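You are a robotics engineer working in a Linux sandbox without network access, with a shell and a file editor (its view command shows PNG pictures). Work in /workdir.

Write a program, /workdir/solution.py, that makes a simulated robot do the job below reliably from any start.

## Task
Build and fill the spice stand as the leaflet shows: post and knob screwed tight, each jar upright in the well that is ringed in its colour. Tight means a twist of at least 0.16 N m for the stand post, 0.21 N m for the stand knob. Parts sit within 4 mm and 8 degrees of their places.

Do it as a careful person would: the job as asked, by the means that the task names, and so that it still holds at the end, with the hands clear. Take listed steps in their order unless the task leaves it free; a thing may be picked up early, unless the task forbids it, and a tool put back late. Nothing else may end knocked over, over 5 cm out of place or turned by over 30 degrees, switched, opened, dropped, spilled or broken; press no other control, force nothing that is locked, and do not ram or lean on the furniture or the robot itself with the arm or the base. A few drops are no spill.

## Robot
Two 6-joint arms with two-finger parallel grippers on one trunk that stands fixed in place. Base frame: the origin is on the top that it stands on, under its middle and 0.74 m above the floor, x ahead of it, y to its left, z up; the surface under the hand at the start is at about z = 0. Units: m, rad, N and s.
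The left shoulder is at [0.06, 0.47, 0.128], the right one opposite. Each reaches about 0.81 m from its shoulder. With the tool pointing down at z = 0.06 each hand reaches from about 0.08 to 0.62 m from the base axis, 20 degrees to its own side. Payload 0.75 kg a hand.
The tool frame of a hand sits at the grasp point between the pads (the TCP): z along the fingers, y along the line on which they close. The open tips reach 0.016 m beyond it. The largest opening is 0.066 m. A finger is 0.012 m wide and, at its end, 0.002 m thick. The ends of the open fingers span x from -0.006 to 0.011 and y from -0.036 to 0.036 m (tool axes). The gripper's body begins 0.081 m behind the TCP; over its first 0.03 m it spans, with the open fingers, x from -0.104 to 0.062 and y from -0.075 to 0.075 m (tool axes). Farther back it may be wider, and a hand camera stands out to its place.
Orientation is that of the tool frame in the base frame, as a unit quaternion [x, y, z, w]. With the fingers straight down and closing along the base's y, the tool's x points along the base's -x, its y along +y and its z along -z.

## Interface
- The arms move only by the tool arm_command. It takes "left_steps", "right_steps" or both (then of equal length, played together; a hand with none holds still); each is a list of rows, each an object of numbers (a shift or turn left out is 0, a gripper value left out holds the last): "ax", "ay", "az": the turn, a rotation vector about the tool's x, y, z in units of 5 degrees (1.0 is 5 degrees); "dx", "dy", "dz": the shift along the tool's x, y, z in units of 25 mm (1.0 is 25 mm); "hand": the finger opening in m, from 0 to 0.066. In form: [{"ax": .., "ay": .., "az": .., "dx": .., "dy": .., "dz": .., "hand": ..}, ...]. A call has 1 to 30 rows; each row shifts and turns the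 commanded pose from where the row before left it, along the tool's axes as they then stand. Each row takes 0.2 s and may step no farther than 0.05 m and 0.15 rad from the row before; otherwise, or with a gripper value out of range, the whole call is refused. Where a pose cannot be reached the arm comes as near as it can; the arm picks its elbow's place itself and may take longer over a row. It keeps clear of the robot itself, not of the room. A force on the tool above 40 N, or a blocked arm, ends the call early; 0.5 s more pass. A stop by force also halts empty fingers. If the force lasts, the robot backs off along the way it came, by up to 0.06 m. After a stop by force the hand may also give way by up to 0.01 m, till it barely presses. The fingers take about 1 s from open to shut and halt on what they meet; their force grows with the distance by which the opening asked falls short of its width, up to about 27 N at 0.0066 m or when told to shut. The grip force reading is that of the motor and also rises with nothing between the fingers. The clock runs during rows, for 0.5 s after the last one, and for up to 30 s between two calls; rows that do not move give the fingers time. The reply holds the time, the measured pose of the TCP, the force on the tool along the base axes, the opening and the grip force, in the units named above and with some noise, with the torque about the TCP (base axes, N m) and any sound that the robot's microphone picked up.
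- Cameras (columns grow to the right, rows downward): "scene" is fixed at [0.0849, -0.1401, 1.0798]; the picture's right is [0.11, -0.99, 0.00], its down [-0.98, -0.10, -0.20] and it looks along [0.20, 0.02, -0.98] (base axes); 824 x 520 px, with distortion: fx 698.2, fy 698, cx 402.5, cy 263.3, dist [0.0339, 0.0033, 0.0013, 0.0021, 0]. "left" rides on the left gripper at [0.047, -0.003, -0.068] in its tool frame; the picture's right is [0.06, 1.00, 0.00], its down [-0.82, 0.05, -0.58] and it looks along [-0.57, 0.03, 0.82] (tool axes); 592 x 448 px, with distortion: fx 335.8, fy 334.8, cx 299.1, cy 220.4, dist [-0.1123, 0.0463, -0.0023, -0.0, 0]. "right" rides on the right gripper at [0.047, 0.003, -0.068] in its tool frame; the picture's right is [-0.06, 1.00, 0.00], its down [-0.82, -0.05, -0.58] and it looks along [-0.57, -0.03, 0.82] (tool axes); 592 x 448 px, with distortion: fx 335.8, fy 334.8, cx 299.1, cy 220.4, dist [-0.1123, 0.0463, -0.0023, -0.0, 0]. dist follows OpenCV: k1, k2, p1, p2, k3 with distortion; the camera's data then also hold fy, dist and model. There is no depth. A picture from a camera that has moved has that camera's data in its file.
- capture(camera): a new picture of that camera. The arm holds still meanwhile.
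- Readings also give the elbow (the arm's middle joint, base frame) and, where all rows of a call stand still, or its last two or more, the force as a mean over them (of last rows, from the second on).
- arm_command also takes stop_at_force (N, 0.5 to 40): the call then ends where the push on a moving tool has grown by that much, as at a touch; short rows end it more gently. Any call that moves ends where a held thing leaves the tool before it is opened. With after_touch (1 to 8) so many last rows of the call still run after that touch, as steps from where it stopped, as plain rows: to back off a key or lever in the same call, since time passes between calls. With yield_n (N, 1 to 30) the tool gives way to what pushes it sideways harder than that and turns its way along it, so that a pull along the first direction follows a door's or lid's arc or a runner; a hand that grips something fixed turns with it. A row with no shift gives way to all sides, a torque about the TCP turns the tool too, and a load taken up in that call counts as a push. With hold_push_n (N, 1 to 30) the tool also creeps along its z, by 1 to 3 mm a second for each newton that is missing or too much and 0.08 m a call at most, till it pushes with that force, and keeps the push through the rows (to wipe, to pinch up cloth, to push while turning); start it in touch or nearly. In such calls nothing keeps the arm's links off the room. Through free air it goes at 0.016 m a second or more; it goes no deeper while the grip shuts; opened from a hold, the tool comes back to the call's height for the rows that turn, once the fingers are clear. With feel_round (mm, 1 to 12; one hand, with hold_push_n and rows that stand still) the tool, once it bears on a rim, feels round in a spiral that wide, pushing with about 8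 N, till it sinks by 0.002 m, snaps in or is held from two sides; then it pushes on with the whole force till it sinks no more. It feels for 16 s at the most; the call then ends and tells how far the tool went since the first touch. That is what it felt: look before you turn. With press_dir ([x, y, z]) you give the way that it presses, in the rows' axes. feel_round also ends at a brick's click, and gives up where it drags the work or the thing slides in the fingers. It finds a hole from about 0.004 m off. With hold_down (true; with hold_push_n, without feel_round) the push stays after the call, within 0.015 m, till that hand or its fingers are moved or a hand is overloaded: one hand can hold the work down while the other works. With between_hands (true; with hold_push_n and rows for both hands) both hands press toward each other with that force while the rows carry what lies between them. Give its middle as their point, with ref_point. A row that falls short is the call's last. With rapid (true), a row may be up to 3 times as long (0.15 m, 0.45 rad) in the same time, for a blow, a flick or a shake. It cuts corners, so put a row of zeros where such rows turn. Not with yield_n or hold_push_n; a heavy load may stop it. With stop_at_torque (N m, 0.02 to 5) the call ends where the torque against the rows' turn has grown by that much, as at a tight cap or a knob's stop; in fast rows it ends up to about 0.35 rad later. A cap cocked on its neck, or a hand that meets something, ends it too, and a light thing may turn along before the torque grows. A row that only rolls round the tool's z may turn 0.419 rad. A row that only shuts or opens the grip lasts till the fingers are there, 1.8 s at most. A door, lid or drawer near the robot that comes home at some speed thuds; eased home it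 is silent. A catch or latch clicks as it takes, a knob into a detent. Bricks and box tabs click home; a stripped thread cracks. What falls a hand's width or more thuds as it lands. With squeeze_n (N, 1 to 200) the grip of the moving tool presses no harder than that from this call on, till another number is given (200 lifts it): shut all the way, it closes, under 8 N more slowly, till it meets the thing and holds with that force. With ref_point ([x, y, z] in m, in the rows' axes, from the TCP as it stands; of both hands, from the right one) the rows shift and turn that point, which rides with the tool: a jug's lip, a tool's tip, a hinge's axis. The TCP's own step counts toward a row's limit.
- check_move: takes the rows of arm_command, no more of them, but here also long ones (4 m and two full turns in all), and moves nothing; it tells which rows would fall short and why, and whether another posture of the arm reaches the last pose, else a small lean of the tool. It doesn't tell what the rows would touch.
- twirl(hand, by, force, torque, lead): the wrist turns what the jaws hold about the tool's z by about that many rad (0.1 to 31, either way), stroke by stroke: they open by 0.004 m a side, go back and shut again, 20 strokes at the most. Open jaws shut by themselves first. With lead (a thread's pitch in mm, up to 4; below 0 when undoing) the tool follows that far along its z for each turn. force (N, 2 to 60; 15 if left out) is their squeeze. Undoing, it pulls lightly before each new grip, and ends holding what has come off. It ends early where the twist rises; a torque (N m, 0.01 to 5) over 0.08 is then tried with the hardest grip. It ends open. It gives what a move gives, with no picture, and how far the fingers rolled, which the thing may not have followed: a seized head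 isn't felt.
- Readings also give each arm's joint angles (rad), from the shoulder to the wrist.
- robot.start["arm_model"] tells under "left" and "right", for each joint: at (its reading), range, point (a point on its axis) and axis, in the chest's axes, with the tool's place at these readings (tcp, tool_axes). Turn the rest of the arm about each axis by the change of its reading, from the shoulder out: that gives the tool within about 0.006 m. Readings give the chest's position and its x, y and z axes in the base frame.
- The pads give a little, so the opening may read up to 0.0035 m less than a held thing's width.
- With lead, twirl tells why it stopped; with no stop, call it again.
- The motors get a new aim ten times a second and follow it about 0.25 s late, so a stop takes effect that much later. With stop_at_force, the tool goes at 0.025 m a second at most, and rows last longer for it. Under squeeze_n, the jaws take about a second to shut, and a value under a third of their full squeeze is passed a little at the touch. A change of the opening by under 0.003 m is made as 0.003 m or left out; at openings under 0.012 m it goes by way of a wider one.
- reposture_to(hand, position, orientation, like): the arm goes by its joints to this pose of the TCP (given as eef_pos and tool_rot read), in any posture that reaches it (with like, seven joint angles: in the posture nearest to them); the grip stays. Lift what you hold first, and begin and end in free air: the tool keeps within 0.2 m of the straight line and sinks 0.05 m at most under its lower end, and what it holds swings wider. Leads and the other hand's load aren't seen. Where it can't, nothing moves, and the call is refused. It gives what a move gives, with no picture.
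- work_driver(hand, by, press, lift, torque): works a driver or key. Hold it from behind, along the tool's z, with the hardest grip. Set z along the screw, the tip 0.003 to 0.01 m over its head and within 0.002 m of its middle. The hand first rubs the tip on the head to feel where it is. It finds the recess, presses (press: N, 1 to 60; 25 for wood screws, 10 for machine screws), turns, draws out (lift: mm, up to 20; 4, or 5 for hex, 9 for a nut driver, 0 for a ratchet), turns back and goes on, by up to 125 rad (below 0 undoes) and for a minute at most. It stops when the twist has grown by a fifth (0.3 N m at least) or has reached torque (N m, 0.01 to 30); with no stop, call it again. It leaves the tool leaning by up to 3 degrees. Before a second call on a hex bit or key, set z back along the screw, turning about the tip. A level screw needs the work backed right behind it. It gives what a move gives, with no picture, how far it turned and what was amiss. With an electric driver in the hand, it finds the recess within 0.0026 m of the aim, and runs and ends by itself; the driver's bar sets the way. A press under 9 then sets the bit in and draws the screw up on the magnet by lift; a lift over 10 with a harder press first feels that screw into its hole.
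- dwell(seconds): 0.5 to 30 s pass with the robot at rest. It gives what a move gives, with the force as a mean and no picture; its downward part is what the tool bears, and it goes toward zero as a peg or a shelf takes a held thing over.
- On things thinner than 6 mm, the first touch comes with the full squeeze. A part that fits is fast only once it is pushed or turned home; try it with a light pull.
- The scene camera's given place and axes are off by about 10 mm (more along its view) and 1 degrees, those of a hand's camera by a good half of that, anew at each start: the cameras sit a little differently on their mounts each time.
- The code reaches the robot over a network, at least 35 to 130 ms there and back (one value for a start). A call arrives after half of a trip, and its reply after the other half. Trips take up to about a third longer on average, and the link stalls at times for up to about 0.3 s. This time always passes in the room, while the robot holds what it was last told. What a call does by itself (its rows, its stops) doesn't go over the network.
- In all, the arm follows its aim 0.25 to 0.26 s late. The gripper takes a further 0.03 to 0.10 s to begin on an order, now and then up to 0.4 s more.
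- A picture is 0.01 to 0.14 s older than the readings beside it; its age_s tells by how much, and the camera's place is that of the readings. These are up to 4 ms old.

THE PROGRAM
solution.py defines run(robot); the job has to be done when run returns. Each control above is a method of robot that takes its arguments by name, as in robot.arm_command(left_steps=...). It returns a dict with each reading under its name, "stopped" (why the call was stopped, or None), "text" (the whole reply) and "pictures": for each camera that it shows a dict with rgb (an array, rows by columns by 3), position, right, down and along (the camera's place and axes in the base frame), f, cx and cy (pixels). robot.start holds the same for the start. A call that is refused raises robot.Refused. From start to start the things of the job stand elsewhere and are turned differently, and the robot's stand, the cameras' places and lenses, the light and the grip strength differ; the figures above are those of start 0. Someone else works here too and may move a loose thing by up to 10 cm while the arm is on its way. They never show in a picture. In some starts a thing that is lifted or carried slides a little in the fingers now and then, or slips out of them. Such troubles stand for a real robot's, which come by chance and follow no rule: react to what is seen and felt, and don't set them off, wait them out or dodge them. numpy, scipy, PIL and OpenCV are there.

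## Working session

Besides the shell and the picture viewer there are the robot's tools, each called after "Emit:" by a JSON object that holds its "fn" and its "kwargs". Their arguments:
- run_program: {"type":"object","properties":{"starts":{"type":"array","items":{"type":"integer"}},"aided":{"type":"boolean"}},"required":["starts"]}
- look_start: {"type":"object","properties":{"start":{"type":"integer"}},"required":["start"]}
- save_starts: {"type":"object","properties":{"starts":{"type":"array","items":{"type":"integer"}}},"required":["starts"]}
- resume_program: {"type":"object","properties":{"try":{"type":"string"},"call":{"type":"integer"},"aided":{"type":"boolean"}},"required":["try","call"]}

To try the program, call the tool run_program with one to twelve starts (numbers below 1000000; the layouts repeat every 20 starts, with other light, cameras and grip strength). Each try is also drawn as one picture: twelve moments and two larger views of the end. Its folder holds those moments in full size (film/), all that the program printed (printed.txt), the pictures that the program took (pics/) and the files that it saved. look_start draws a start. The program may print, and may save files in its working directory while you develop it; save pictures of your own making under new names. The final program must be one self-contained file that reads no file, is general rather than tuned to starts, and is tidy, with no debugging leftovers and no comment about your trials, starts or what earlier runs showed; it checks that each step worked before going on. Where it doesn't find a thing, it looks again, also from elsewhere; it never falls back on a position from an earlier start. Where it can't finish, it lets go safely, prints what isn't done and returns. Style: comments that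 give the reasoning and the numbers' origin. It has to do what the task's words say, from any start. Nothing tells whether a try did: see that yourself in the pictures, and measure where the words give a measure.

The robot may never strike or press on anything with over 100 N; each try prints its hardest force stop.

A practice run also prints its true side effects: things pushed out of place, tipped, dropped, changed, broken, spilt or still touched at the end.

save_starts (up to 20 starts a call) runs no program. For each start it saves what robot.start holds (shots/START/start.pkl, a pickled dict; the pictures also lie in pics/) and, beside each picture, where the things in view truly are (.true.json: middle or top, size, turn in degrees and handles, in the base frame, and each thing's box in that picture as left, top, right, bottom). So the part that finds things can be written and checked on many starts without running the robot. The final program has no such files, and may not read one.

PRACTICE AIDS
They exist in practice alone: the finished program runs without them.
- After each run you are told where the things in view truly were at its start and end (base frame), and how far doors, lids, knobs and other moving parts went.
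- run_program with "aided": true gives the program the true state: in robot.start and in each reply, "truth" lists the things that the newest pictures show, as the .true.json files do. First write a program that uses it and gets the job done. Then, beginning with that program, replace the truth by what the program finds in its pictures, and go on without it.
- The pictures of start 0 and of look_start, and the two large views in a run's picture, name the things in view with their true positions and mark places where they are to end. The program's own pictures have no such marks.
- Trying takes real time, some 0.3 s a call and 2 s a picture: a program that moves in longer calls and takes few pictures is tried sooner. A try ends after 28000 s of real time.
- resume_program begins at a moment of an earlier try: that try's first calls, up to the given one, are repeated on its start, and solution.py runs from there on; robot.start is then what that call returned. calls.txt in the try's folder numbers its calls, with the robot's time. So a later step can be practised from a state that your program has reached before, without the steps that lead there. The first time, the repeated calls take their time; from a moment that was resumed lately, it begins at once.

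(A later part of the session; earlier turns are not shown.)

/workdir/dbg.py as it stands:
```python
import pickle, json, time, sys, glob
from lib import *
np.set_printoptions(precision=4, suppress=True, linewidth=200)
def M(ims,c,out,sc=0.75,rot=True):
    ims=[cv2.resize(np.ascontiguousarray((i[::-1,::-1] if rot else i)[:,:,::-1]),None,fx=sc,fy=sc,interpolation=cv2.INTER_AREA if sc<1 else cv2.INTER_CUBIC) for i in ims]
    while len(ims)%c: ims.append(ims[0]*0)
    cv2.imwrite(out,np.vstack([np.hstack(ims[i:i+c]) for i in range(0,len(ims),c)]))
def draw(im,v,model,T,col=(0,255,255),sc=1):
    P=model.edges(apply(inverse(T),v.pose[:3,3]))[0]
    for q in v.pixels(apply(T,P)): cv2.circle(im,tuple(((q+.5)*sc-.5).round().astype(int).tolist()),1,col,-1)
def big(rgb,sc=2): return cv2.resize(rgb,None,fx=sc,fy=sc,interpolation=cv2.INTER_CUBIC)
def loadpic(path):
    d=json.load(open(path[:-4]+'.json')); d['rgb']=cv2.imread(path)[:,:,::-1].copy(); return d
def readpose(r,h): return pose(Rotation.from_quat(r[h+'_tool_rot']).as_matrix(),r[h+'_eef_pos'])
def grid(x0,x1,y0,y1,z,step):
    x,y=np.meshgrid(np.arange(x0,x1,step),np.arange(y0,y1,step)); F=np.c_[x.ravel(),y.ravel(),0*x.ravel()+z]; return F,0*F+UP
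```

```bash
cd /workdir && cat src/g_lookout.py
```

```text
# ---------------------------------------------------------------------------------------------
# Knowing where the parts are

def grid(x, y, step, z=(0, 0)):
    """Points this far apart that fill the spans in x, y and z."""
    spans = (np.linspace(a, b, 1 + int(round((b - a) / step))) for a, b in (x, y, z))
    return np.stack(np.meshgrid(*spans), axis=-1).reshape(-1, 3)


def every_way(part, middles, axes):
    """The feet and axes of a turned part that has its pivot at any of these points, and any of
    these axes."""
    axes = np.repeat(axes, len(middles), axis=0)
    return np.resize(middles, axes.shape) - part.pivot[2] * axes, axes


class Lookout:
    """Keeps the room's record true, with the hands' cameras: the scene camera may look past an
    arm or along the table. `unsure` holds the parts whose recorded place no picture has
    confirmed yet, or that one has missed there; `lost` holds those that have to be searched
    for, with the point to begin at."""
    TABLE = (0.02, 0.52), (-0.68, 0.54)  # As far as the hands can work, in x and in y.
    MIDDLE = np.array([0.33, -0.05, 0.0])

    def __init__(self, room, arms):
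        self.room, self.places, self.arms = room, room.places, arms
        self.unsure, self.lost, self.vain_searches = set(), {}, collections.Counter()
        self.chance = np.random.default_rng(0)

    def make_way(self, arm=None):
        for other in self.arms:
            if other is not arm:
                other.park()

    def viewpoints(self, arm, target, distances):
        """Clear postures in which the camera sees the target just short of the fingertips (27
        degrees from the tool's axis), and the ways from the target to the camera."""
        outward, tools = bearing(target - arm.linkage.shoulder), []
        for turn, slant, distance in itertools.product(range(-150, 151, 25), range(10, 60, 12),
                                                       distances):
            axes = facing(outward + turn * DEG, (slant - 27) * DEG)
            eye = target + distance * rot_z(outward + turn * DEG) @ rot_y(-slant * DEG) @ UP
            tools.append(pose(axes, eye - axes @ arm.mount[:3, 3]))
        q = np.array([arm.linkage.joints(T) for T in tools])
        # The fingers stay above the post's height, in case a part stands where none is recorded.
        clear = (arm.clearance(q) > 0.04) & (np.array(tools)[:, 2, 3] > 0.17)
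        return q[clear], (np.array(tools) @ arm.mount)[clear, :3, 3] - target

    def sight_foot(self, arm):
        """Fit the camera's mount to the fingers, and the foot to nine very different views."""
        self.make_way(arm)
        x, y, _ = target = self.places[FOOT][:3, 3]
        q, _ = self.viewpoints(arm, target, (0.24, 0.3, 0.36))
        if not len(q):
            raise Trouble(f"the {arm.side} hand can't get a view of the foot")
        chosen = [q[arm.sweep(q, np.median(q, axis=0)).argmin()]]
        while len(chosen) < 9:
            chosen.append(q[np.min([arm.sweep(q, c) for c in chosen], axis=0).argmax()])
        views, mounts = [], []
        while chosen:
            nearest = chosen.pop(int(arm.sweep(np.array(chosen), arm.q()).argmin()))
            arm.travel(arm.linkage.tool(nearest))
            views.append(arm.capture())
            mounts.append(to_vector(inverse(arm.linkage.tool(arm.reading)) @ views[-1].pose))
        arm.given_mount = from_vector(np.mean(mounts, axis=0))
        region = (x - 0.18, x + 0.18, y - 0.18, y + 0.18)
        fits = [(view, find_plate(view, FOOT, FOOT.height, region)) for view in views]
        fits = [(view, fit) for view, fit in fits if fit.hits > 120]
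        if len(fits) < 5:
            raise Trouble(f"the {arm.side} camera saw the foot too seldom")
        gain = colour_gain([(view, fit.pose) for view, fit in fits])
        arm.gain = arm.gain * gain
        # In the mean of the pictures only the fingers stay sharp.
        steady = copy.copy(views[0])
        steady.rgb = (np.mean([view.rgb for view in views], axis=0) * gain).astype(np.float32)
        steady.pose = arm.given_mount
        fingers = find_fingers(steady, arm.gap, np.eye(4))
        if fingers.hits < 50:
            raise Trouble(f"the {arm.side} camera doesn't show its fingers clearly")
        arm.mount = inverse(fingers.pose) @ arm.given_mount
        for view, fit in fits:
            fit.pose = inverse(view.pose) @ fit.pose
        return [(arm.reading_of(view), fit) for view, fit in fits]

    def calibrate(self):
        """Find the foot and calibrate both arms on it."""
        fits = (self.anywhere(view, FOOT) for view in self.search_views(self.MIDDLE))
        fit = next(filter(None, fits), None)
        if not fit:
            raise Trouble("the foot is not to be found")
        self.places[FOOT] = shift(z=FOOT.height)
        self.room.put(FOOT, fit.pose)
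        foot, worst = fit_linkages({arm: self.sight_foot(arm) for arm in self.arms},
                                   self.places[FOOT])
        self.room.put(FOOT, foot)
        # The first arm looks once more, in case the foot has been moved meanwhile.
        fits = (self.near(view, FOOT)[0] for view in self.views_of(foot[:3, 3], arms=self.arms[:1]))
        if worst > 8 or not any(fit and apart(fit.pose, foot) < 0.005 for fit in fits):
            raise Trouble("the views of the foot don't agree")

    def survey(self):
        """Make a first record of what stands to the left and to the right of the foot."""
        targets = self.places[FOOT][:3, 3] + [(0, 0.3, 0), (0, -0.3, 0)]
        views = [view for target in targets
                 for view in itertools.islice(self.views_of(target, 0.36, 15, each=3), 3)]
        for part in (TIER, *JARS.values(), POST, KNOB):
            fits = list(filter(None, (self.anywhere(view, part) for view in views)))
            if fits:
                # A sheen can give a lid another colour in one picture, so the pictures vote.
                best = max(fits, key=lambda fit: fit.score + sum(
                    other.score for other in fits if apart(other.pose, fit.pose) < 0.02))
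                self.room.put(part, best.pose)
                self.unsure.add(part)
            else:
                self.lose(part, targets[0 if part in JARS.values() else 1])

    def prepare(self):
        self.calibrate()
        self.survey()

    def lip(self, view, part):
        """The near half of the white jar's well, in convex pieces. That jar alone is painted
        down to its bottom edge, and a fit would take the well's lip for that edge."""
        if part is not JARS["white"]:
            return []
        well = apply(self.places[FOOT], FOOT.wells["white"])
        out = circle(12) @ rot_z(bearing(view.pose[:3, 3] - well) - np.pi / 2).T
        return [well + np.vstack([0.019 * out[i:i + 2], 0.045 * out[i:i + 2]]) for i in range(6)]

    def uncovered(self, view, part):
        """The view without what may stand before this part."""
        T, eye = self.places[part], view.pose
        things = {**self.places, **{arm.held: arm.tool() @ arm.in_hand
                                    for arm in self.arms if arm.held}}
        hulls = self.lip(view, part)
        for other, S in things.items():
            if Plate in (type(part), type(other)):
                covers = apply(S, other.middle)[2] > apply(T, part.middle)[2]
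            else:
                covers = (other not in self.places or apart(S, eye) < apart(T, eye)
                          and apply(S, other.skin)[:, 2].max() > apply(T, part.skin)[:, 2].min())
            if covers and other is not part:
                hulls += [apply(S, skin_of([solid])) for solid in other.solids]
        return view.without(hulls)

    def near(self, view, part, reach=0.012):
        """The fit of a part within this reach of its recorded place, or None; and the share of
        its edges that would show there."""
        T, view = self.places[part], self.uncovered(view, part)
        edges = part.edges(apply(inverse(T), view.pose[:3, 3]))[0]
        shown = view.shows(apply(T, edges))
        if shown * len(edges) < 25:
            return None, shown
        # Only a part that has fallen is likely to have tipped or to lie higher or lower.
        fallen = 3 if lean(T) else 1
        if isinstance(part, Plate):
            spread = [0.005, 0.005, 0.002 * fallen, 0.008 * fallen, 0.008 * fallen, 0.05]
            starts = sorted(grid((-reach, reach), (-reach, reach), reach / 2), key=np.linalg.norm)
            fits = (fit_edges(view, part, shift(*start) @ T, spread, (10, 5, 3, 1.5))
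                    for start in starts)
            return next((fit for fit in fits if fit.hits >= 20 and fit.share > 0.6), None), shown
        distance = np.linalg.norm(apply(T, part.middle) - view.pose[:3, 3])
        step = np.clip(distance / 60, 0.002, 0.004)
        middles = apply(T, part.pivot) + grid((-reach, reach), (-reach, reach), step)
        # The two ends of a lying jar are easily mixed up from afar.
        axes = [T[:3, 2], -T[:3, 2]] if lean(T) > 45 * DEG else [T[:3, 2]]
        fit = find_turned(view, part, *every_way(part, middles, axes), step,
                          [0.01, 0.01, 0.003 * fallen, 0.04 * fallen, 0.04 * fallen, 1e-6], T)
        return (fit if self.believable(part, fit) else None), shown

    def believable(self, part, fit):
        """Wood grain and shadows meet up to 60 % of a turned part's outline, the part itself
        mostly over 70 %. An empty well can pass for a tipped jar, but one sunk in the plate."""
        if not fit or fit.share < 0.6:
            return False
        axis = apply(fit.pose, np.outer([0.25, 0.5, 0.75], part.height * UP))
        return lean(fit.pose) < 15 * DEG or self.room.height_over(axis).min() > 0.4 * part.radius

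    def surface(self, step):
        """Points on the table or the trays' floors, and on the plates where these cover them."""
        spots = grid(*self.TABLE, step)
        spots[:, 2] = np.maximum(1 - self.room.height_over(spots + UP), 0.003)
        return spots

    def anywhere(self, view, part, last=None, wrong=()):
        """Search a picture for a part that stands on the table. One that was lost at the point
        `last` may also have fallen, but is not at the points known to be wrong."""
        if isinstance(part, Plate):
            fit = max((find_plate(view, part, part.height + z, np.ravel(self.TABLE))
                       for z in ([0.002] if last is None else np.arange(0.002, 0.14, 0.044))),
                      key=lambda f: f.hits)
            return fit if fit.hits > 80 and fit.share > (0.7 if last is None else 0.4) else None
        # Other parts and the dark insides of the wells could be taken for it.
        wells = np.vstack([apply(T, list(p.wells.values())) for p, T in self.places.items()
                           if isinstance(p, Plate)])
        view = view.without(well + 0.021 * circle(12) for well in wells)
        others = [p for p in self.places if isinstance(p, Turned)
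                  and (p not in self.room.stand or SEATS[p][0] is self.room.top())]
        rest = view.without(apply(self.places[p], p.skin) for p in others)
        spots = self.surface(0.004)
        low = spots[spots[:, 2] < 0.01]
        searches = [(rest, low + part.pivot, [UP], 0.004, 0.02)]
        if last is not None:
            raised = np.vstack([spots[spots[:, 2] > 0.01], wells - 0.016 * UP])
            on_head = np.vstack([low, raised]) + part.height * UP - part.pivot
            heap = np.vstack([grid((-0.12, 0.12), (-0.12, 0.12), 0.008) + (*last[:2], z)
                              for z in np.arange(0.03, 0.2, 0.03)])
            heap = heap[self.room.height_over(heap) > 0.01]
            searches += [(rest, raised + part.pivot, [UP], 0.004, 0.02),
                         (rest, self.surface(0.007) + part.radius * UP, circle(24), 0.007, 0.15),
                         (rest, on_head, [-UP], 0.004, 0.02),
                         (view, heap, sphere(120), 0.008, 0.2)]
        fits = []
        for picture, middles, axes, step, loose in searches:
            for point in wrong:
                middles = middles[np.linalg.norm(middles - point, axis=1) > 0.02]
            fit = find_turned(picture, part, *every_way(part, middles, axes), step,
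                              [0.01, 0.01, loose / 15, loose, loose, 1e-6])
            if self.believable(part, fit) and fit.hits > 45:
                fits.append(fit)
                if fit.share > 0.72 and fit.hits > 80:
                    break
        return max(fits, key=lambda f: f.score, default=None)

    def review(self, view, parts):
        """Bring the record of these parts up to date from a picture. Gives their fits."""
        fits = {}
        for part in set(parts) & set(self.places):
            fit, shown = self.near(view, part, 0.016 if part in self.unsure else 0.008)
            if fit and shown > (0.15 if isinstance(part, Plate) else 0.35):
                fits[part] = fit
            elif shown > 0.7:
                self.unsure.add(part)
        # A shift that the parts share is the arm's own error in this posture, up to 10 mm. The
        # hidden ones go along with it, and one that has shifted otherwise needs another look.
        shifts = {p: apply(fit.pose, p.middle) - apply(self.places[p], p.middle)
                  for p, fit in fits.items()}
        shared = np.median(list(shifts.values()), axis=0) if len(shifts) > 2 else None
        for part in set(parts) & set(self.places):
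            if part in fits:
                self.room.put(part, fits[part].pose)
                self.unsure.discard(part)
                if shared is not None and np.linalg.norm(shifts[part] - shared) > 0.008:
                    self.unsure.add(part)
            elif shared is not None:
                self.room.put(part, shift(*shared) @ self.places[part])
        return fits

    def loose_parts(self, around, reach):
        return [p for p, T in self.places.items()
                if p not in self.room.stand and apart(T, around) < reach]

    def views_of(self, target, distance=0.27, slant=30, ignore=(), arms=None, each=2):
        """Pictures of a point from several sides by each hand in turn, the nearer hand first,
        from about this distance and this many degrees off the vertical."""
        for arm in arms or sorted(self.arms, key=lambda a: abs(target - a.linkage.shoulder)[1]):
            self.make_way(arm)
            q, rays = self.viewpoints(arm, target, distance * np.array([0.85, 1, 1.25]))
            if len(q):
                sight = target + np.linspace(0.02, 0.6, 20)[:, None] * rays[:, None]
                cost = ((self.room.clearance(sight, -1, (arm.side, *ignore)) < 0.01)
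                        + 2 * abs(np.linalg.norm(rays, axis=1) / distance - 1)
                        + abs(np.arccos(unit(rays)[:, 2]) - slant * DEG)
                        + 0.3 * arm.sweep(q, arm.q()) + 0.1 * abs(q[:, 5]))
                sides = unit(rays[:, :2])
                for _ in range(each):
                    best = (cost + 10 * (arm.clearance(q) < 0.02)).argmin()
                    cost += 1.5 * (sides @ sides[best] > np.cos(40 * DEG))
                    arm.travel(arm.linkage.tool(q[best]))
                    yield self.look(arm)

    def table_views(self):
        """A picture of the table's middle by each empty hand, with the parts blotted out."""
        hulls = [apply(T, part.skin) for part, T in self.places.items()]
        return [view.without(hulls) for arm in self.arms if not arm.held
                for view in self.views_of(np.array([0.25, 0.2 * arm.linkage.shoulder[1], 0]),
                                          0.36, 15, arms=[arm], each=1)]

    def look(self, arm):
        """A picture by one hand, with the other arm and the arms' bases blotted out."""
        shapes = [shape for other in self.arms if other is not arm for shape in other.shapes()]
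        shapes += [apply(T, skin_of(solids)) for T, solids in self.room.bases]
        return arm.look().without(shapes)

    def inspect(self, part, proof=1):
        """Go and look at a part and what stands round it; tells whether the pictures show it
        there, with this many more edge points met than missed. One picture counts 60 at most."""
        for view in self.views_of(apply(self.places[part], part.middle), ignore=[part]):
            self.unsure.add(part)
            fits = self.review(view, {part, *self.loose_parts(self.places[part], 0.2)})
            proof -= min(fits[part].score, 60) if part in fits else 0
            if proof <= 0 and part not in self.unsure:
                break
        if proof <= 0:
            self.unsure.discard(part)
        return proof <= 0

    def search_views(self, last):
        """The table bit by bit, beginning where a part was last known. The slant is left to
        chance, so that a second search looks behind other things than the first."""
        spots = grid((0.2, 0.44), (-0.6, 0.42), 0.24)
        yield from self.views_of(last * (1, 1, 0), 0.33, self.chance.uniform(10, 25))
        for target in sorted(spots, key=lambda spot: np.linalg.norm(spot - last)):
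            yield from itertools.islice(self.views_of(target, 0.36, self.chance.uniform(10, 35)), 2)

    def lose(self, part, last):
        self.lost[part] = last
        self.unsure.discard(part)
        if part not in self.room.stand:
            self.places.pop(part, None)

    def find(self, part):
        """Search for a lost part. A find must be borne out by at least two more pictures."""
        last, wrong = self.lost[part], []
        self.lose(part, last)
        for view in self.search_views(last):
            for _ in range(2):
                fit = self.anywhere(view, part, last, wrong)
                if not fit:
                    break
                self.room.put(part, fit.pose)
                if self.inspect(part, 85):
                    del self.lost[part]
                    return
                self.lose(part, last)
                wrong.append(apply(fit.pose, part.pivot))
        self.vain_searches[part] += 1
        self.unsure |= set(self.places) - self.room.stand  # It may have been taken for another.
        raise Trouble(f"the {part.name} is not to be found")

    def make_sure(self):
        """Look at all doubtful parts, then search for the lost ones."""
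        while self.unsure or self.lost:
            part = min(self.unsure or self.lost, key=lambda p: p.name)
            if part in self.lost:
                self.find(part)
            elif not self.inspect(part):
                self.lose(part, apply(self.places[part], part.middle))

    def measure_held(self, arm, view):
        """Measure how a part sits in the fingers: it may have slid, or swung about the line
        between the pads."""
        part = arm.held
        view = view.without(self.lip(view, part))
        swung = [view.tool @ pose(rot_y(a * DEG), 0.008 * UP) @ shift(z=-0.008) @ arm.in_hand
                 for a in sorted(range(-32, 33, 4), key=abs)]
        if isinstance(part, Plate):
            fit = max((fit_edges(view, part, T, [0.005] * 3 + [0.05] * 3, (16, 8, 4, 2, 1.5))
                       for T in swung[:9]), key=lambda f: f.score)
        else:
            slides = grid((-0.008, 0.008), (0, 0), 0.002, (-0.01, 0.024)) @ view.tool[:3, :3].T
            fit = find_turned(view, part, np.vstack([T[:3, 3] + slides for T in swung]),
                              np.repeat([T[:3, 2] for T in swung], len(slides), axis=0), 0.002,
                              [0.005] * 3 + [0.06, 0.06, 1e-6], swung[0])
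            # Faint rims let a fit stray in depth, so a change must fit clearly better.
            kept = fit_edges(view, part, swung[0], [0.0005] * 3 + [0.005, 0.005, 1e-6], (3, 1.5))
            fit = kept if fit and fit.score < kept.score + 8 else fit
        if not fit or fit.share < 0.45:
            raise Trouble(f"the {part.name} is not seen in the fingers")
        arm.in_hand = inverse(view.tool) @ fit.pose
        return fit
```

```bash
cd /workdir && cat src/e_room.py src/f_arm.py src/h_plan.py
```

```text
# ---------------------------------------------------------------------------------------------
# Keeping clear

def box(*spans):
    """Points at most 15 mm apart on the faces of a box with these spans in x, y and z."""
    points = np.array(list(itertools.product(
        *(np.linspace(a, b, 2 + int(abs(b - a) / 0.015)) for a, b in spans))))
    return points[(points[:, :, None] == np.array(spans)).any(axis=(1, 2))]


def hand_pieces(gap):
    """Points on the convex pieces of the gripper at this opening, in the tool frame: the rail,
    the camera, the housing opposite it, the wrist, and the fingers with their carriages."""
    pieces = [box((-0.027, 0.027), (-0.075, 0.075), (-0.110, -0.081)),
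              box((0.036, 0.065), (-0.014, 0.014), (-0.110, -0.070)),
              box((-0.104, -0.045), (-0.026, 0.026), (-0.143, -0.099)),
              skin_of([(0.04, -0.21, -0.14)])[::4]]
    for side in (1, -1):
        span = side * gap / 2, side * (gap / 2 + 0.029)
        pieces += [Fingers(gap).wedge(side), box((-0.029, 0.029), span, (-0.08, -0.066))]
    return pieces


@functools.lru_cache(maxsize=32)
def hand_skin(gap):
    return np.vstack(hand_pieces(gap))


class Room:
    """Where the parts were last seen, and how near a hand would come to anything."""
    TRAY_FLOOR, TRAY_RIM = 0.004, 0.020

    def __init__(self, shoulders):
        self.places, self.hands = {}, {}
        self.stand = {FOOT}  # The parts that are in place, and so move as one.
        self.bases = [(shift(x, y), [(0.11, 0.0, 0.05), (0.08, 0.0, 0.19)])
                      for x, y, _ in shoulders]
        self.trunk = np.eye(4), [(0.045, 0.0, 1.2)]

    def top(self):
        return TIER if TIER in self.stand else FOOT

    def put(self, part, T):
        """Record a sighting. A lean under 3 degrees is taken for the error of the fit, and a
        plate of the stand takes the whole stand along."""
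        if lean(T) < 3 * DEG or part in self.stand:
            T = pose(rot_z(bearing(T[:, 0])), apply(T, part.middle) - part.middle)
        if part in self.stand and isinstance(part, Plate):
            T[2, 3] = self.places[part][2, 3]
            move = T @ inverse(self.places[part])
            self.places.update({p: move @ self.places[p] for p in self.stand})
        self.places[part] = T

    def height_over(self, points):
        """How high points are over the table or, where they are over a plate, over that."""
        heights = points[:, 2]
        for plate in {FOOT, TIER} & set(self.places):
            on = apply(inverse(self.places[plate]), points)
            over = (np.hypot(on[:, 0], on[:, 1]) < plate.radius) & (on[:, 2] > -0.05)
            heights = np.where(over, np.minimum(heights, on[:, 2]), heights)
        return heights

    def clearance(self, points, floor, ignore=()):
        """For each row of points, their least distance from the things in the room."""
        # The work space begins beside the trunk and ends at the back, where the leaflet leans. A
        # wall runs close past the left arm's base, up to 5 degrees askew.
        x, y, z = np.moveaxis(points, -1, 0)
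        bounds = [z - floor, x, 0.9 * (0.51 + 0.45 * z - x), 0.6 - 0.09 * x - y]
        least = np.min(bounds, axis=(0, -1))
        low, high = points.reshape(-1, 3).min(axis=0), points.reshape(-1, 3).max(axis=0)
        things = [(T, part.solids) for part, T in self.places.items() if part not in ignore]
        things += [(T, [(0.11, -0.21, -0.066), (0.05, -0.066, 0.016)])
                   for side, T in self.hands.items() if side not in ignore]
        for T, solids in things + self.bases + [self.trunk]:
            for radius, bottom, top in solids:
                ends = apply(T, [bottom * UP, top * UP])
                if ((ends.min(axis=0) - high).max() < radius + 0.04
                        and (low - ends.max(axis=0)).max() < radius + 0.04):
                    off = points - T[:3, 3]
                    up = off @ T[:3, 2]
                    out = np.sqrt(np.maximum((off * off).sum(axis=-1) - up ** 2, 0)) - radius
                    beyond = np.maximum(bottom - up, up - top)
                    distance = np.where((out > 0) & (beyond > 0), np.hypot(out, beyond),
                                        np.maximum(out, beyond))
                    least = np.minimum(least, distance.min(axis=-1))
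        return least


# ---------------------------------------------------------------------------------------------
# Moving an arm

class Arm:
    """One arm, moved in true joint angles and true poses of the tool."""
    OPEN = 0.066
    REACH = 0.592   # Shoulder to wrist; nearer to the full 0.606 the joints no longer follow.
    STRETCH = 0.008  # Beyond that reach, for a moment and with less accuracy.
    ROLL = 2.8  # Either way, a little short of the wrist's stops.
    MARGIN = 0.018  # Kept on fast moves, where the tool strays by up to 15 mm.

    def __init__(self, robot, side, linkage, room):
        self.robot, self.side, self.linkage, self.room = robot, side, linkage, room
        self.read(robot.start)
        # Rows are steps from the commanded pose, so the program keeps track of it.
        self.lose_command()
        self.gain = 1.0
        self.given_mount = inverse(self.tool()) @ View(robot.start["pictures"][side]).pose
        self.mount = self.given_mount
        self.held, self.in_hand, self.grip_used, self.shut = None, None, None, False
        self.chance = np.random.default_rng(0)

    def read(self, reply):
        # The third reading is no joint, and the left arm's rolls count the other way round.
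        signs = (-1, 1, 1, -1, 1, -1) if self.side == "left" else 1
        self.reading = np.delete(reply[self.side + "_joint angles"], 2) * signs
        self.gap = reply[self.side + "_finger_gap"]
        self.reply = reply
        self.room.hands[self.side] = self.tool()

    def q(self):
        return self.linkage.true(self.reading)

    def tool(self):
        return self.linkage.tool(self.q())

    def capture(self):
        reply = self.robot.capture(camera=self.side)
        return View(reply["pictures"][self.side], self.gain)

    def reading_of(self, view):
        """The joint readings for a picture: its camera's place gives them with more digits."""
        return self.linkage.joints(view.pose @ inverse(self.given_mount))

    def look(self):
        """A picture from the hand's camera, at its true pose and with the fingers blotted out."""
        view = self.capture()
        view.tool = self.linkage.tool(self.linkage.true(self.reading_of(view)))
        view.pose = view.tool @ self.mount
        return view.without(apply(view.tool, Fingers(self.gap).wedge(side)) for side in (1, -1))

    def skin(self):
        """Points on the gripper and on what it holds, in the tool frame."""
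        return np.vstack([hand_skin(self.gap)]
                         + ([apply(self.in_hand, self.held.skin)] if self.held else []))

    def clearance(self, q, skin=None, floor=Room.TRAY_RIM, ignore=(), stretch=0.0):
        """For rows of joint angles, how near the hand and forearm come to anything; negative
        too where the posture is out of the arm's range by more than `stretch`."""
        q = np.atleast_2d(q)
        skin = self.skin() if skin is None else skin
        elbow, wrist, _, axes = self.linkage.links(q)
        hand = (wrist + Linkage.HAND * axes[:, :, 2])[:, None] + skin @ axes.transpose(0, 2, 1)
        forearm = wrist[:, None] + np.linspace(0, 0.3, 4)[:, None] * (elbow - wrist)[:, None]
        least = np.minimum(self.room.clearance(hand, floor, (self.side, *ignore)),
                           self.room.clearance(forearm, floor, [self.side]) - 0.03)
        return np.where(self.slack(q) >= -stretch, least, -1.0)

    def slack(self, q):
        """For rows of joint angles, how far they are inside the arm's range, about in m."""
        q = np.atleast_2d(q) - self.linkage.offsets
        elbow, wrist, _, _ = self.linkage.links(q)
        # check_move shows that the robot keeps its forearms out of this ellipse round its trunk.
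        x, y, _ = np.linspace(elbow, wrist, 7).T
        trunk = 0.152 * (np.hypot(x / 0.152, y / 0.316).min(axis=1) - 1) - self.STRETCH - 0.004
        # A wall may stand close beside the shoulder: the elbow doesn't swing out past it.
        return np.min([0.2 * np.minimum(q - Linkage.LOW, Linkage.HIGH - q).min(axis=1),
                       self.REACH - np.linalg.norm(wrist - self.linkage.shoulder, axis=1), trunk,
                       abs(self.linkage.shoulder[1]) + 0.05 - abs(elbow[:, 1])], axis=0)

    @staticmethod
    def sweep(a, b):
        """About how far the hand's farthest corner travels between two postures."""
        return np.linalg.norm((b - a) * (0.5, 0.5, 0.4, 0.2, 0.22, 0.11), axis=-1)

    def between(self, a, b, step):
        return np.linspace(a, b, 2 + int(self.sweep(a, b) / step))[1:]

    def line(self, start, end, step):
        """Joint angles along the straight line between two poses of the tool."""
        way = to_vector(inverse(start) @ end)
        n = 1 + int(max(np.linalg.norm(way[:3]), 0.15 * np.linalg.norm(way[3:])) / step)
        return np.array([self.linkage.joints(blend(start, end, (i + 1) / n)) for i in range(n)])

    def route(self, goal):
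        """The corners of a clear way to a posture: straight, or over one or two chance points."""
        start, skin = self.q(), self.skin()
        stretch = max(0.0, 0.002 - self.slack([start, goal]).min())
        ends = self.clearance([start, goal], skin, stretch=stretch)
        if ends[1] < 0.002:
            raise Trouble(f"the {self.side} hand has no room where it is to go")

        def clear(a, b):
            q = self.between(a, b, 0.012)
            # The margin may be as small as it is at either end, and grows away from there.
            need = np.minimum(ends[0] + 0.3 * self.sweep(start, q),
                              ends[1] + 0.3 * self.sweep(q, goal))
            need = np.minimum(need - 0.002, self.MARGIN)
            return (self.clearance(q, skin, stretch=stretch) >= need).all()

        def length(corners):
            return self.sweep(np.array([start] + corners), np.array(corners + [goal])).sum()

        if clear(start, goal):
            return [goal]
        firsts, lasts, ways = [], [], []
        for attempt in range(600):
            share = self.chance.choice([0, 0, 0.3, 0.5, 0.7, 1, 1])
            T = self.linkage.tool(start + share * (goal - start))
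            aside = self.chance.normal(size=3) * (0.03 + attempt / 4000)
            via = self.linkage.joints(shift(aside[0], aside[1], 1.5 * abs(aside[2])) @ T)
            if self.clearance(via, skin)[0] < self.MARGIN:
                continue
            first, last = clear(start, via), clear(via, goal)
            if first and last:
                ways.append([via])
            elif first:
                ways += [[via, other] for other in lasts[-3:] if clear(via, other)]
                firsts.append(via)
            elif last:
                ways += [[other, via] for other in firsts[-3:] if clear(other, via)]
                lasts.append(via)
            if len(ways) >= 4:
                break
        if not ways:
            raise Trouble(f"the {self.side} arm found no clear way")
        return min(ways, key=length) + [goal]

    def send(self, rows, **options):
        """Play rows; tells why they were stopped, or None."""
        for i in range(0, len(rows), 30):
            self.read(self.robot.arm_command(**{self.side + "_steps": rows[i:i + 30]}, **options))
            if self.reply["stopped"] or "out of reach" in self.reply["text"]:
                self.lose_command()
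                return self.reply["stopped"] or "out of reach"
        return None

    def lose_command(self):
        """The robot has changed the commanded pose by itself, to near the measured one."""
        self.command, self.command_known = self.reading, False
        self.aim, self.turning, self.trim = self.q(), np.zeros(6), np.zeros(3)

    def fix_command(self):
        """Command the present pose outright. Only in free air."""
        T = self.linkage.tool(self.command)
        self.read(self.robot.reposture_to(
            hand=self.side, position=T[:3, 3].tolist(),
            orientation=Rotation.from_matrix(T[:3, :3]).as_quat().tolist(),
            like=self.reply[self.side + "_joint angles"]))
        self.command_known = True

    def lead(self, q):
        """How far each joint's command must run ahead of it, by the way it last turned. Friction
        and sag were measured by moving to and fro; the shoulder's grow with the arm's reach."""
        wrist = self.linkage.links(q[None])[1][0] - self.linkage.shoulder
        reach = np.hypot(wrist[0], wrist[1])
        sag = np.array([0, 0.005 - 0.061 * reach, -0.006, 0, -0.004, 0])
        friction = np.array([0.003, 0.004 + 0.031 * reach, 0.010, 0.003, 0.006, 0.003])
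        return sag + self.turning * friction

    def rows_to(self, command):
        """Rows that take the commanded pose to that of these joint angles."""
        start, end = self.linkage.tool(self.command), self.linkage.tool(command)
        way = to_vector(inverse(start) @ end)
        n = 1 + int(max(np.linalg.norm(way[:3]) / 0.048, np.linalg.norm(way[3:]) / 0.145))
        self.command, rows = command, []
        for i in range(n):
            move = blend(start, end, i / n)[:3, :3].T @ (end[:3, 3] - start[:3, 3]) / n
            rows.append(dict(zip(("dx", "dy", "dz", "ax", "ay", "az"),
                                 np.r_[move / 0.025, way[3:] / n / (5 * DEG)].tolist())))
        return rows

    def follow(self, path, **options):
        """Lead the joints through these angles, a row each."""
        rows = []
        for q in path:
            moves = abs(q - self.aim) > 0.0015  # One step of the encoders.
            self.turning = np.where(moves, np.sign(q - self.aim), self.turning)
            self.aim = np.where(moves, q, self.aim)
            rows += self.rows_to(self.linkage.reading(q) + self.lead(q))
        return self.send(rows, **options)

    def travel(self, T):
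        """Go to a pose by a clear way."""
        self.trim = np.zeros(3)
        for corner in self.route(self.linkage.joints(T)):
            stopped = self.follow(self.between(self.aim, corner, 0.035))
            if stopped:
                raise Trouble(f"the {self.side} arm was stopped on its way: {stopped}")
            if not self.command_known and self.clearance(self.q())[0] > 0.025:
                self.fix_command()

    def slide(self, *poses, **options):
        """Go slowly along straight lines through these poses."""
        poses = [self.linkage.tool(self.aim)] + [shift(*self.trim) @ T for T in poses]
        return self.follow(np.vstack([self.line(a, b, 0.006) for a, b in zip(poses, poses[1:])]),
                           **options)

    def above(self, T, height):
        """The pose this far above T, or as far as the arm reaches."""
        path = self.line(T, shift(z=height) @ T, 0.002)
        return shift(z=height * np.mean(self.slack(path) > -self.STRETCH)) @ T

    def rise(self, height):
        self.trim = np.zeros(3)
        self.slide(self.above(self.tool(), height))

    def aimed(self):
        """The pose that the last slide was meant for, or the one where it was stopped."""
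        return shift(*-self.trim) @ self.linkage.tool(self.aim)

    def settle(self, T, within, point=(0, 0, 0)):
        """Bring a point of the tool this near to its place, seen from above. Each try comes down
        the same way, so the joints' friction errs alike, and is aimed off by the last error."""
        for _ in range(6):
            off = apply(T, point) - apply(self.tool(), point)
            if np.hypot(off[0], off[1]) < within and abs(off[2]) < 0.003:
                return
            # A third of an error is chance.
            self.trim = np.clip(self.trim + 0.7 * off, -0.012, 0.012)
            self.slide(self.above(T, 0.008), T)

    def roll(self, angle, step=0.41, **options):
        """Turn the wrist alone, clockwise as seen from behind, in rows of at most this step."""
        n, turn = 1 + int(abs(angle) / step), angle * np.eye(6)[5]
        self.command, self.aim = self.command + turn, self.aim + turn
        return self.send(n * [{"az": angle / n / (5 * DEG)}], **options)

    def grip(self, gap):
        self.shut = gap == 0
        self.send([{"hand": gap}, {}])

    def holds(self, grip):
        # The pads give by up to 3.5 mm, and their slope takes up to 3 mm more.
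        return -0.009 < self.gap - grip.width < 0.003

    def park(self):
        """Wait high up before the own shoulder, out of the other arm's way."""
        T = pose(facing(0), self.linkage.shoulder + (0.19, 0, 0.14))
        if np.linalg.norm(self.tool()[:3, 3] - T[:3, 3]) > 0.03:
            self.travel(T)

    def shapes(self):
        """Convex hulls that hold the upper arm, the forearm and the hand."""
        elbow, wrist = (a[0] for a in self.linkage.links(self.q()[None])[:2])
        ball = 0.05 * np.vstack([circle(8), UP, -UP])
        return [np.vstack([a + ball, b + ball]) for a, b in
                ((self.linkage.shoulder, elbow), (elbow, wrist))] + [
                    apply(self.tool(), piece) for piece in hand_pieces(self.gap)]


# ---------------------------------------------------------------------------------------------
# Choosing grips

class Grip:
    """A way to hold a part: its pose in the tool frame, its width between the pads, the openings
    before it is taken and after it is let go, and how much less this grip is liked (in m of
    clearance)."""

    def __init__(self, in_hand, width, wide, narrow, cost=0.0):
        self.in_hand, self.width = in_hand, width
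        self.wide, self.narrow, self.cost = wide, narrow, cost


Move = collections.namedtuple("Move", "rating arm grip")
NO_MOVE = Move(-1.0, None, None)


def grip_at(point, axes, pad):
    """A part's pose in the tool frame, with this spot of the pads at this point of the part."""
    return inverse(pose(axes, point - axes @ pad))


def grips_across(part, heights, tilts, pad=(0.003, 0, 0.008)):
    """Grips on a turned part at these heights, the first being the best, and at these tilts in
    degrees. At a tilt of 10 the camera sees a jar's side, and its well under it."""
    found, wide, narrow = [], 2 * part.radius + 0.02, 2 * part.radius + 0.012
    for height, tilt in itertools.product(heights, tilts):
        width = round(2 * part.radius_at(height), 3)
        found.append(Grip(grip_at(height * UP, facing(0, tilt * DEG), pad), width, wide, narrow,
                          0.0001 * min(abs(tilt - 10), 40) + 0.05 * abs(heights[0] - height)))
    return found


def placing_grips(part):
    if part is TIER:
        # By the wall between two wells, with the middle of the tier before the camera and the
        # fingertips 11 mm down in the wells.
        wells, pad = list(TIER.wells.values()), (0.003, 0, Fingers.TIP - 0.011)
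        return [Grip(grip_at((a + b) / 2, facing(bearing(-a - b)), pad), 0.025, 0.042, 0.040)
                for a, b in zip(wells, np.roll(wells, 1, axis=0))]
    if part in (POST, KNOB):
        # The post's flange and the lower edge of the knob's head lie 10 mm behind the fingertips
        # and on the wrist's axis, ready to be turned.
        return grips_across(part, [0.103 if part is POST else 0.0211], [0], (0, 0, 0.004))
    # Beyond 30 degrees the well drops out of the picture.
    return grips_across(part, [0.056], [0, 10, 20, 30])


def carrying_grips(part):
    """Grips for moving a part however it lies; none in which the camera sees it end on."""
    if part is TIER:
        return placing_grips(part)
    heights = {POST: [0.055], KNOB: [0.028, 0.006]}.get(part, [0.056, 0.038, 0.018])
    return grips_across(part, heights, [*range(-140, -59, 10), *range(-20, 121, 10)])


def raking_grips(part):
    """No true grips: the open fingers reach only 9 mm down a lying part, and one of them stands
    right beside it, where a gap is too narrow for more."""
    if part is TIER:
        return []
    heights = {POST: [0.055], KNOB: [0.028]}.get(part, [0.038, 0.064, 0.012])
    radius, found = part.radius_at(heights[0]), []
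    for side in (1, -1):
        pad = 0.003, side * (Arm.OPEN / 2 - radius), Fingers.TIP + radius - 0.009
        found += grips_across(part, heights, [-120, -100, -80, 60, 80, 100], pad)
    return [Grip(grip.in_hand, grip.width, Arm.OPEN, Arm.OPEN, grip.cost) for grip in found]


def holding_poses(arm, part, T, in_hand):
    """The tool's poses for holding a part at T. A turned part may be taken from any side: the
    first is the one that the hand is turned to now or, if the part lies, has the pads level."""
    if isinstance(part, Plate):
        return np.array([T @ inverse(in_hand)])
    axes = (arm.tool() @ in_hand)[:3, :3]
    if 45 * DEG < lean(T) < 135 * DEG:
        axes = turn_onto(UP, T[:3, 2]) @ rot_z(bearing(T[:3, 2]))
    axes = turn_onto(axes[:, 2], T[:3, 2]) @ axes
    return np.array([pose(axes @ rot_z(a * DEG), T[:3, 3]) @ inverse(in_hand)
                     for a in range(0, 360, 15)])


def twisted(tool, in_hand, height, angle):
    """The tool's pose with the part that it holds raised and turned about its own axis."""
    return shift(z=height) @ tool @ in_hand @ pose(rot_z(angle)) @ inverse(in_hand)


def best_posture(arm, part, T, in_hand, gap, rise, twist=0.0):
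    """The tool's best pose for holding a part at T, and a rating of the room that the hand has
    there and on its way straight down from `rise` above, twisting the part to and fro; None
    where it has none."""
    tools = holding_poses(arm, part, T, in_hand)
    # The fingers point downward and, so that they come down on either side, stand abreast.
    tools = tools[(tools[:, 2, 2] < -0.25) & (abs(tools[:, 2, 1]) < 0.3)]
    if not len(tools):
        return None, -1.0
    way = dict.fromkeys([(0, 0), (rise / 2, twist), (rise / 2, -twist), (rise, 0)])
    q = np.array([[arm.linkage.joints(twisted(tool, in_hand, *step)) for step in way]
                  for tool in tools])
    slack = arm.slack(q.reshape(-1, 6)).reshape(-1, len(way))
    inside = (slack[:, 0] > -arm.STRETCH / 2) & (slack.min(axis=1) > -arm.STRETCH)
    if not inside.any():
        return None, -1.0
    tools, q, slack = tools[inside], q[inside], slack[inside].min(axis=1)
    floor = min(Room.TRAY_FLOOR, apply(T, part.skin)[:, 2].min())
    clear = arm.clearance(q.reshape(-1, 6), hand_skin(gap), floor, [part], arm.STRETCH)
    clear = clear.reshape(-1, len(way)).min(axis=1)
    rating = (np.minimum(clear, 0.014) + 0.3 * np.minimum(slack, 0.02)
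              - 0.002 * (1 + tools[:, 2, 2]) - 0.008 * abs(tools[:, 2, 1])
              - 0.0015 * abs(q[:, 0, 5]) - 0.003 * arm.sweep(q[:, 0], arm.q()).clip(0, 0.3))
    # A hand that is already there doesn't turn for a small gain.
    there = np.linalg.norm(tools[:, :3, :3] - arm.tool()[:3, :3], axis=(1, 2)) < 0.15
    there &= apart(T, arm.tool()) < 0.08
    k = np.where(clear > 0.003, rating + 0.004 * there, -1).argmax()
    return (tools[k], rating[k]) if clear[k] > 0.003 else (None, -1.0)


def takes(arms, part, T, grips):
    """The ways to take a part that is at T, each as its rating, arm and grip; the best first."""
    found = []
    for arm, grip in itertools.product(arms, grips):
        tool, rating = best_posture(arm, part, T, grip.in_hand, grip.wide, 0.05)
        if tool is not None:
            found.append(Move(rating - grip.cost, arm, grip))
    return sorted(found, key=lambda move: -move.rating)


def best_move(part, ways, end):
    """Of these ways to take a part, the best for setting it down at a pose, or NO_MOVE."""
    best = NO_MOVE
    for rating, arm, grip in ways:
        if rating > best.rating:
            tool, at_end = best_posture(arm, part, end, grip.in_hand, grip.narrow, hover(part),
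                                        wiggle(part) if lean(end) < DEG else 0.0)
            if tool is not None and at_end - grip.cost > best.rating:
                best = Move(min(rating, at_end - grip.cost), arm, grip)
    return best


def resting(part, spot, heading=None):
    """A part's pose with its middle over a spot: upright, or lying with its top that way."""
    if heading is None:
        return shift(*spot + (part.height if isinstance(part, Plate) else 0) * UP)
    axes = rot_z(heading) @ rot_y(np.pi / 2)
    return pose(axes, spot + part.radius * UP - part.height / 2 * axes[:, 2])


def hover(part):
    """The height over its seat at which a part is lined up: 5 mm clear of the stud or rim."""
    return SEATS[part][2] + 0.005


def wiggle(part):
    """A well is only 1 mm wider than its jar. Twisted to and fro by this much on its way in,
    the jar slips off the well's bevel instead of sticking there."""
    return 4 * DEG if part in JARS.values() else 0.0
```

```bash
cd /workdir && sed -n 280,304p src/c_vision.py; cat pp.py; cat runs/029_start208/printed.txt; sed -n 695,735p runs/029_start208/calls.txt | cut -c1-200
```

```text
    def guesses():
        if expected is not None:
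            yield expected
        ratings = rate_guesses(view, part, feet, axes, step)
        tops = feet + part.height * axes
        for _ in range(5):
            k = ratings.argmax()
            if ratings[k] < 0.15:
                return
            yield pose(turn_onto(UP, axes[k]), feet[k])
            ratings[np.maximum(np.linalg.norm(feet - feet[k], axis=1),
                               np.linalg.norm(tops - tops[k], axis=1)) < 1.6 * step] = 0

    fits = []
    for guess in guesses():
        distance = np.linalg.norm(apply(guess, part.middle) - view.pose[:3, 3])
        reach = max(3.0, step * view.lens["f"] / distance)
        fit = fit_edges(view, part, guess, spread, (reach, reach / 2 + 1, 3, 2, 1.5))
        if fit.hits >= 25 and paint_fits(view, part, fit.pose):
            fits.append(fit)
            if fit.share > 0.85 and fit.hits > 60:
                break
    return max(fits, key=lambda f: f.score, default=None)


from dbg import *
def shots(run):
    calls=[l.split() for l in open(f'runs/{run}/calls.txt')]
    caps=[(int(c[0]),float(c[1])) for c in calls if c[3]=='capture']
    pics=[p for p in sorted(glob.glob(f'runs/{run}/pics/*.png'),key=lambda p:int(p.split('/')[-1].split('_')[0])) if '/000_' not in p]
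    assert len(caps)==len(pics),(len(caps),len(pics))
    return {n:(t,p) for (n,t),p in zip(caps,pics)}
def sheet(run,a,b,cols=5,sc=0.45,every=1,crop=None):
    S=shots(run); ims=[]
    for n in [n for n in S if a<=n<=b][::every]:
        im=loadpic(S[n][1])['rgb']; im=np.ascontiguousarray(im[crop] if crop else im); cv2.putText(im,f"{n} {S[n][1].split('_')[-1][0]}",(5,30),0,1,(0,255,255),2); ims.append(im)
    M(ims,cols,'v_a.png',sc,False)
if __name__=='__main__':
    sheet(sys.argv[1],*map(int,sys.argv[2:5]),*map(float,sys.argv[5:6]),*map(int,sys.argv[6:]))
Trouble: not where expected: black jar
Trouble: the black jar is not seen in its place
Trouble: need at least one array to concatenate
Trouble: the black jar is not to be found
The stand is built and filled.
695 1205.6 s arm_command
696 1208.7 s arm_command
697 1208.8 s capture
698 1210.3 s arm_command
699 1212.8 s arm_command
700 1214.9 s arm_command
701 1218.6 s arm_command
702 1218.8 s capture
703 1220.5 s arm_command
704 1220.6 s capture
705 1224.7 s arm_command
706 1224.8 s capture
707 1226.1 s arm_command
708 1228.2 s arm_command
709 1228.3 s capture
710 1229.6 s dwell
711 1232.0 s arm_command
712 1233.2 s dwell
713 1239.6 s arm_command
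714 1244.4 s arm_command
715 1244.5 s capture
716 1246.9 s arm_command
717 1247.0 s capture
718 1252.0 s arm_command
719 1257.5 s arm_command
720 1257.6 s capture
721 1260.2 s arm_command
722 1260.3 s capture
723 1265.7 s arm_command
724 1271.0 s arm_command
725 1271.2 s capture
726 1276.5 s dwell
727 1277.7 s dwell
728 1278.6 s arm_command
729 1278.8 s capture
730 1287.7 s arm_command
731 1288.9 s arm_command
732 1289.0 s capture
733 1291.9 s arm_command
734 1292.0 s capture
735 1297.9 s arm_command
```

```bash
cd /workdir && python3 pp.py 029_start208 690 730 5 0.45
```

```text
(no output)
```

View /workdir/v_a.png

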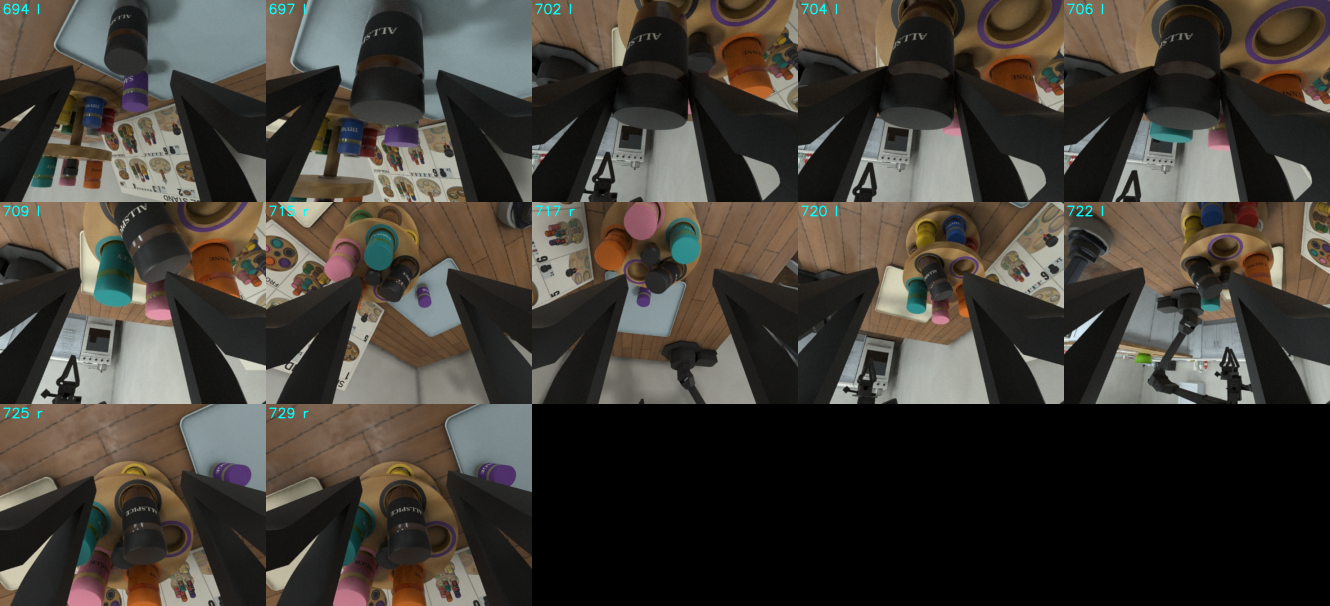

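```bash
cd /workdir && python3 pp.py 029_start208 697 709 3 0.9; cat dbg.py; cat t48.py | head -50
```

```text
import pickle, json, time, sys, glob
from lib import *
np.set_printoptions(precision=4, suppress=True, linewidth=200)
def M(ims,c,out,sc=0.75,rot=True):
    ims=[cv2.resize(np.ascontiguousarray((i[::-1,::-1] if rot else i)[:,:,::-1]),None,fx=sc,fy=sc,interpolation=cv2.INTER_AREA if sc<1 else cv2.INTER_CUBIC) for i in ims]
    while len(ims)%c: ims.append(ims[0]*0)
    cv2.imwrite(out,np.vstack([np.hstack(ims[i:i+c]) for i in range(0,len(ims),c)]))
def draw(im,v,model,T,col=(0,255,255),sc=1):
    P=model.edges(apply(inverse(T),v.pose[:3,3]))[0]
    for q in v.pixels(apply(T,P)): cv2.circle(im,tuple(((q+.5)*sc-.5).round().astype(int).tolist()),1,col,-1)
def big(rgb,sc=2): return cv2.resize(rgb,None,fx=sc,fy=sc,interpolation=cv2.INTER_CUBIC)
def loadpic(path):
    d=json.load(open(path[:-4]+'.json')); d['rgb']=cv2.imread(path)[:,:,::-1].copy(); return d
def readpose(r,h): return pose(Rotation.from_quat(r[h+'_tool_rot']).as_matrix(),r[h+'_eef_pos'])
def grid(x0,x1,y0,y1,z,step):
    x,y=np.meshgrid(np.arange(x0,x1,step),np.arange(y0,y1,step)); F=np.c_[x.ravel(),y.ravel(),0*x.ravel()+z]; return F,0*F+UP
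from pp import *
run=sys.argv[1]; n0=int(sys.argv[2]); a,b=int(sys.argv[3]),int(sys.argv[4]); show=list(map(int,sys.argv[5:]))
S=shots(run); p=loadpic(S[n0][1]); v=View(p); f=find_plate(v,FOOT,0.028,(0.15,0.5,-0.3,0.1)); g=colour_gain([(v,f.pose)]); print(f.hits,g)
ims=[]; T=None
for n in [n for n in S if a<=n<=b]:
    p=loadpic(S[n][1]); v=View(p,g)
    ft=fit_edges(v,FOOT,f.pose,[0.005,0.005,0.002,0.008,0.008,0.05],(10,5,3,1.5))
    seat=ft.pose@shift(z=0.125)
    t=max((fit_edges(v,TIER,seat@shift(x,y,z),[0.005]*3+[0.05]*3,(16,8,4,2,1.5)) for z in np.arange(0,0.07,0.008) for x in (-0.008,0,0.008) for y in (-0.008,0,0.008)),key=lambda f:f.hits)
    o=inverse(seat)@t.pose
    print(n,'foot',ft.hits,(to_vector(inverse(f.pose)@ft.pose)*np.r_[[1000]*3,[1/DEG]*3]).round(1),'tier',t.hits,(seat[:3,:3]@o[:3,3]*1000).round(1),(to_vector(o)[3:]/DEG).round(1))
    if n in show:
        im=big(p['rgb'],3); draw(im,v,TIER,t.pose,sc=3); c=(v.pixels(t.pose[:3,3])*3).astype(int)
        cv2.drawMarker(im,tuple(c.tolist()),(255,255,0),0,12); im=np.ascontiguousarray(im[max(c[1]-420,0):c[1]+230,c[0]-325:c[0]+325][::-1,::-1]); im=cv2.resize(im,(650,650))
        cv2.putText(im,str(n),(5,30),0,1,(0,255,255),2); ims.append(np.clip(im*1.4,0,255).astype(np.uint8))
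M(ims,3,'v_a.png',0.7,False)
```

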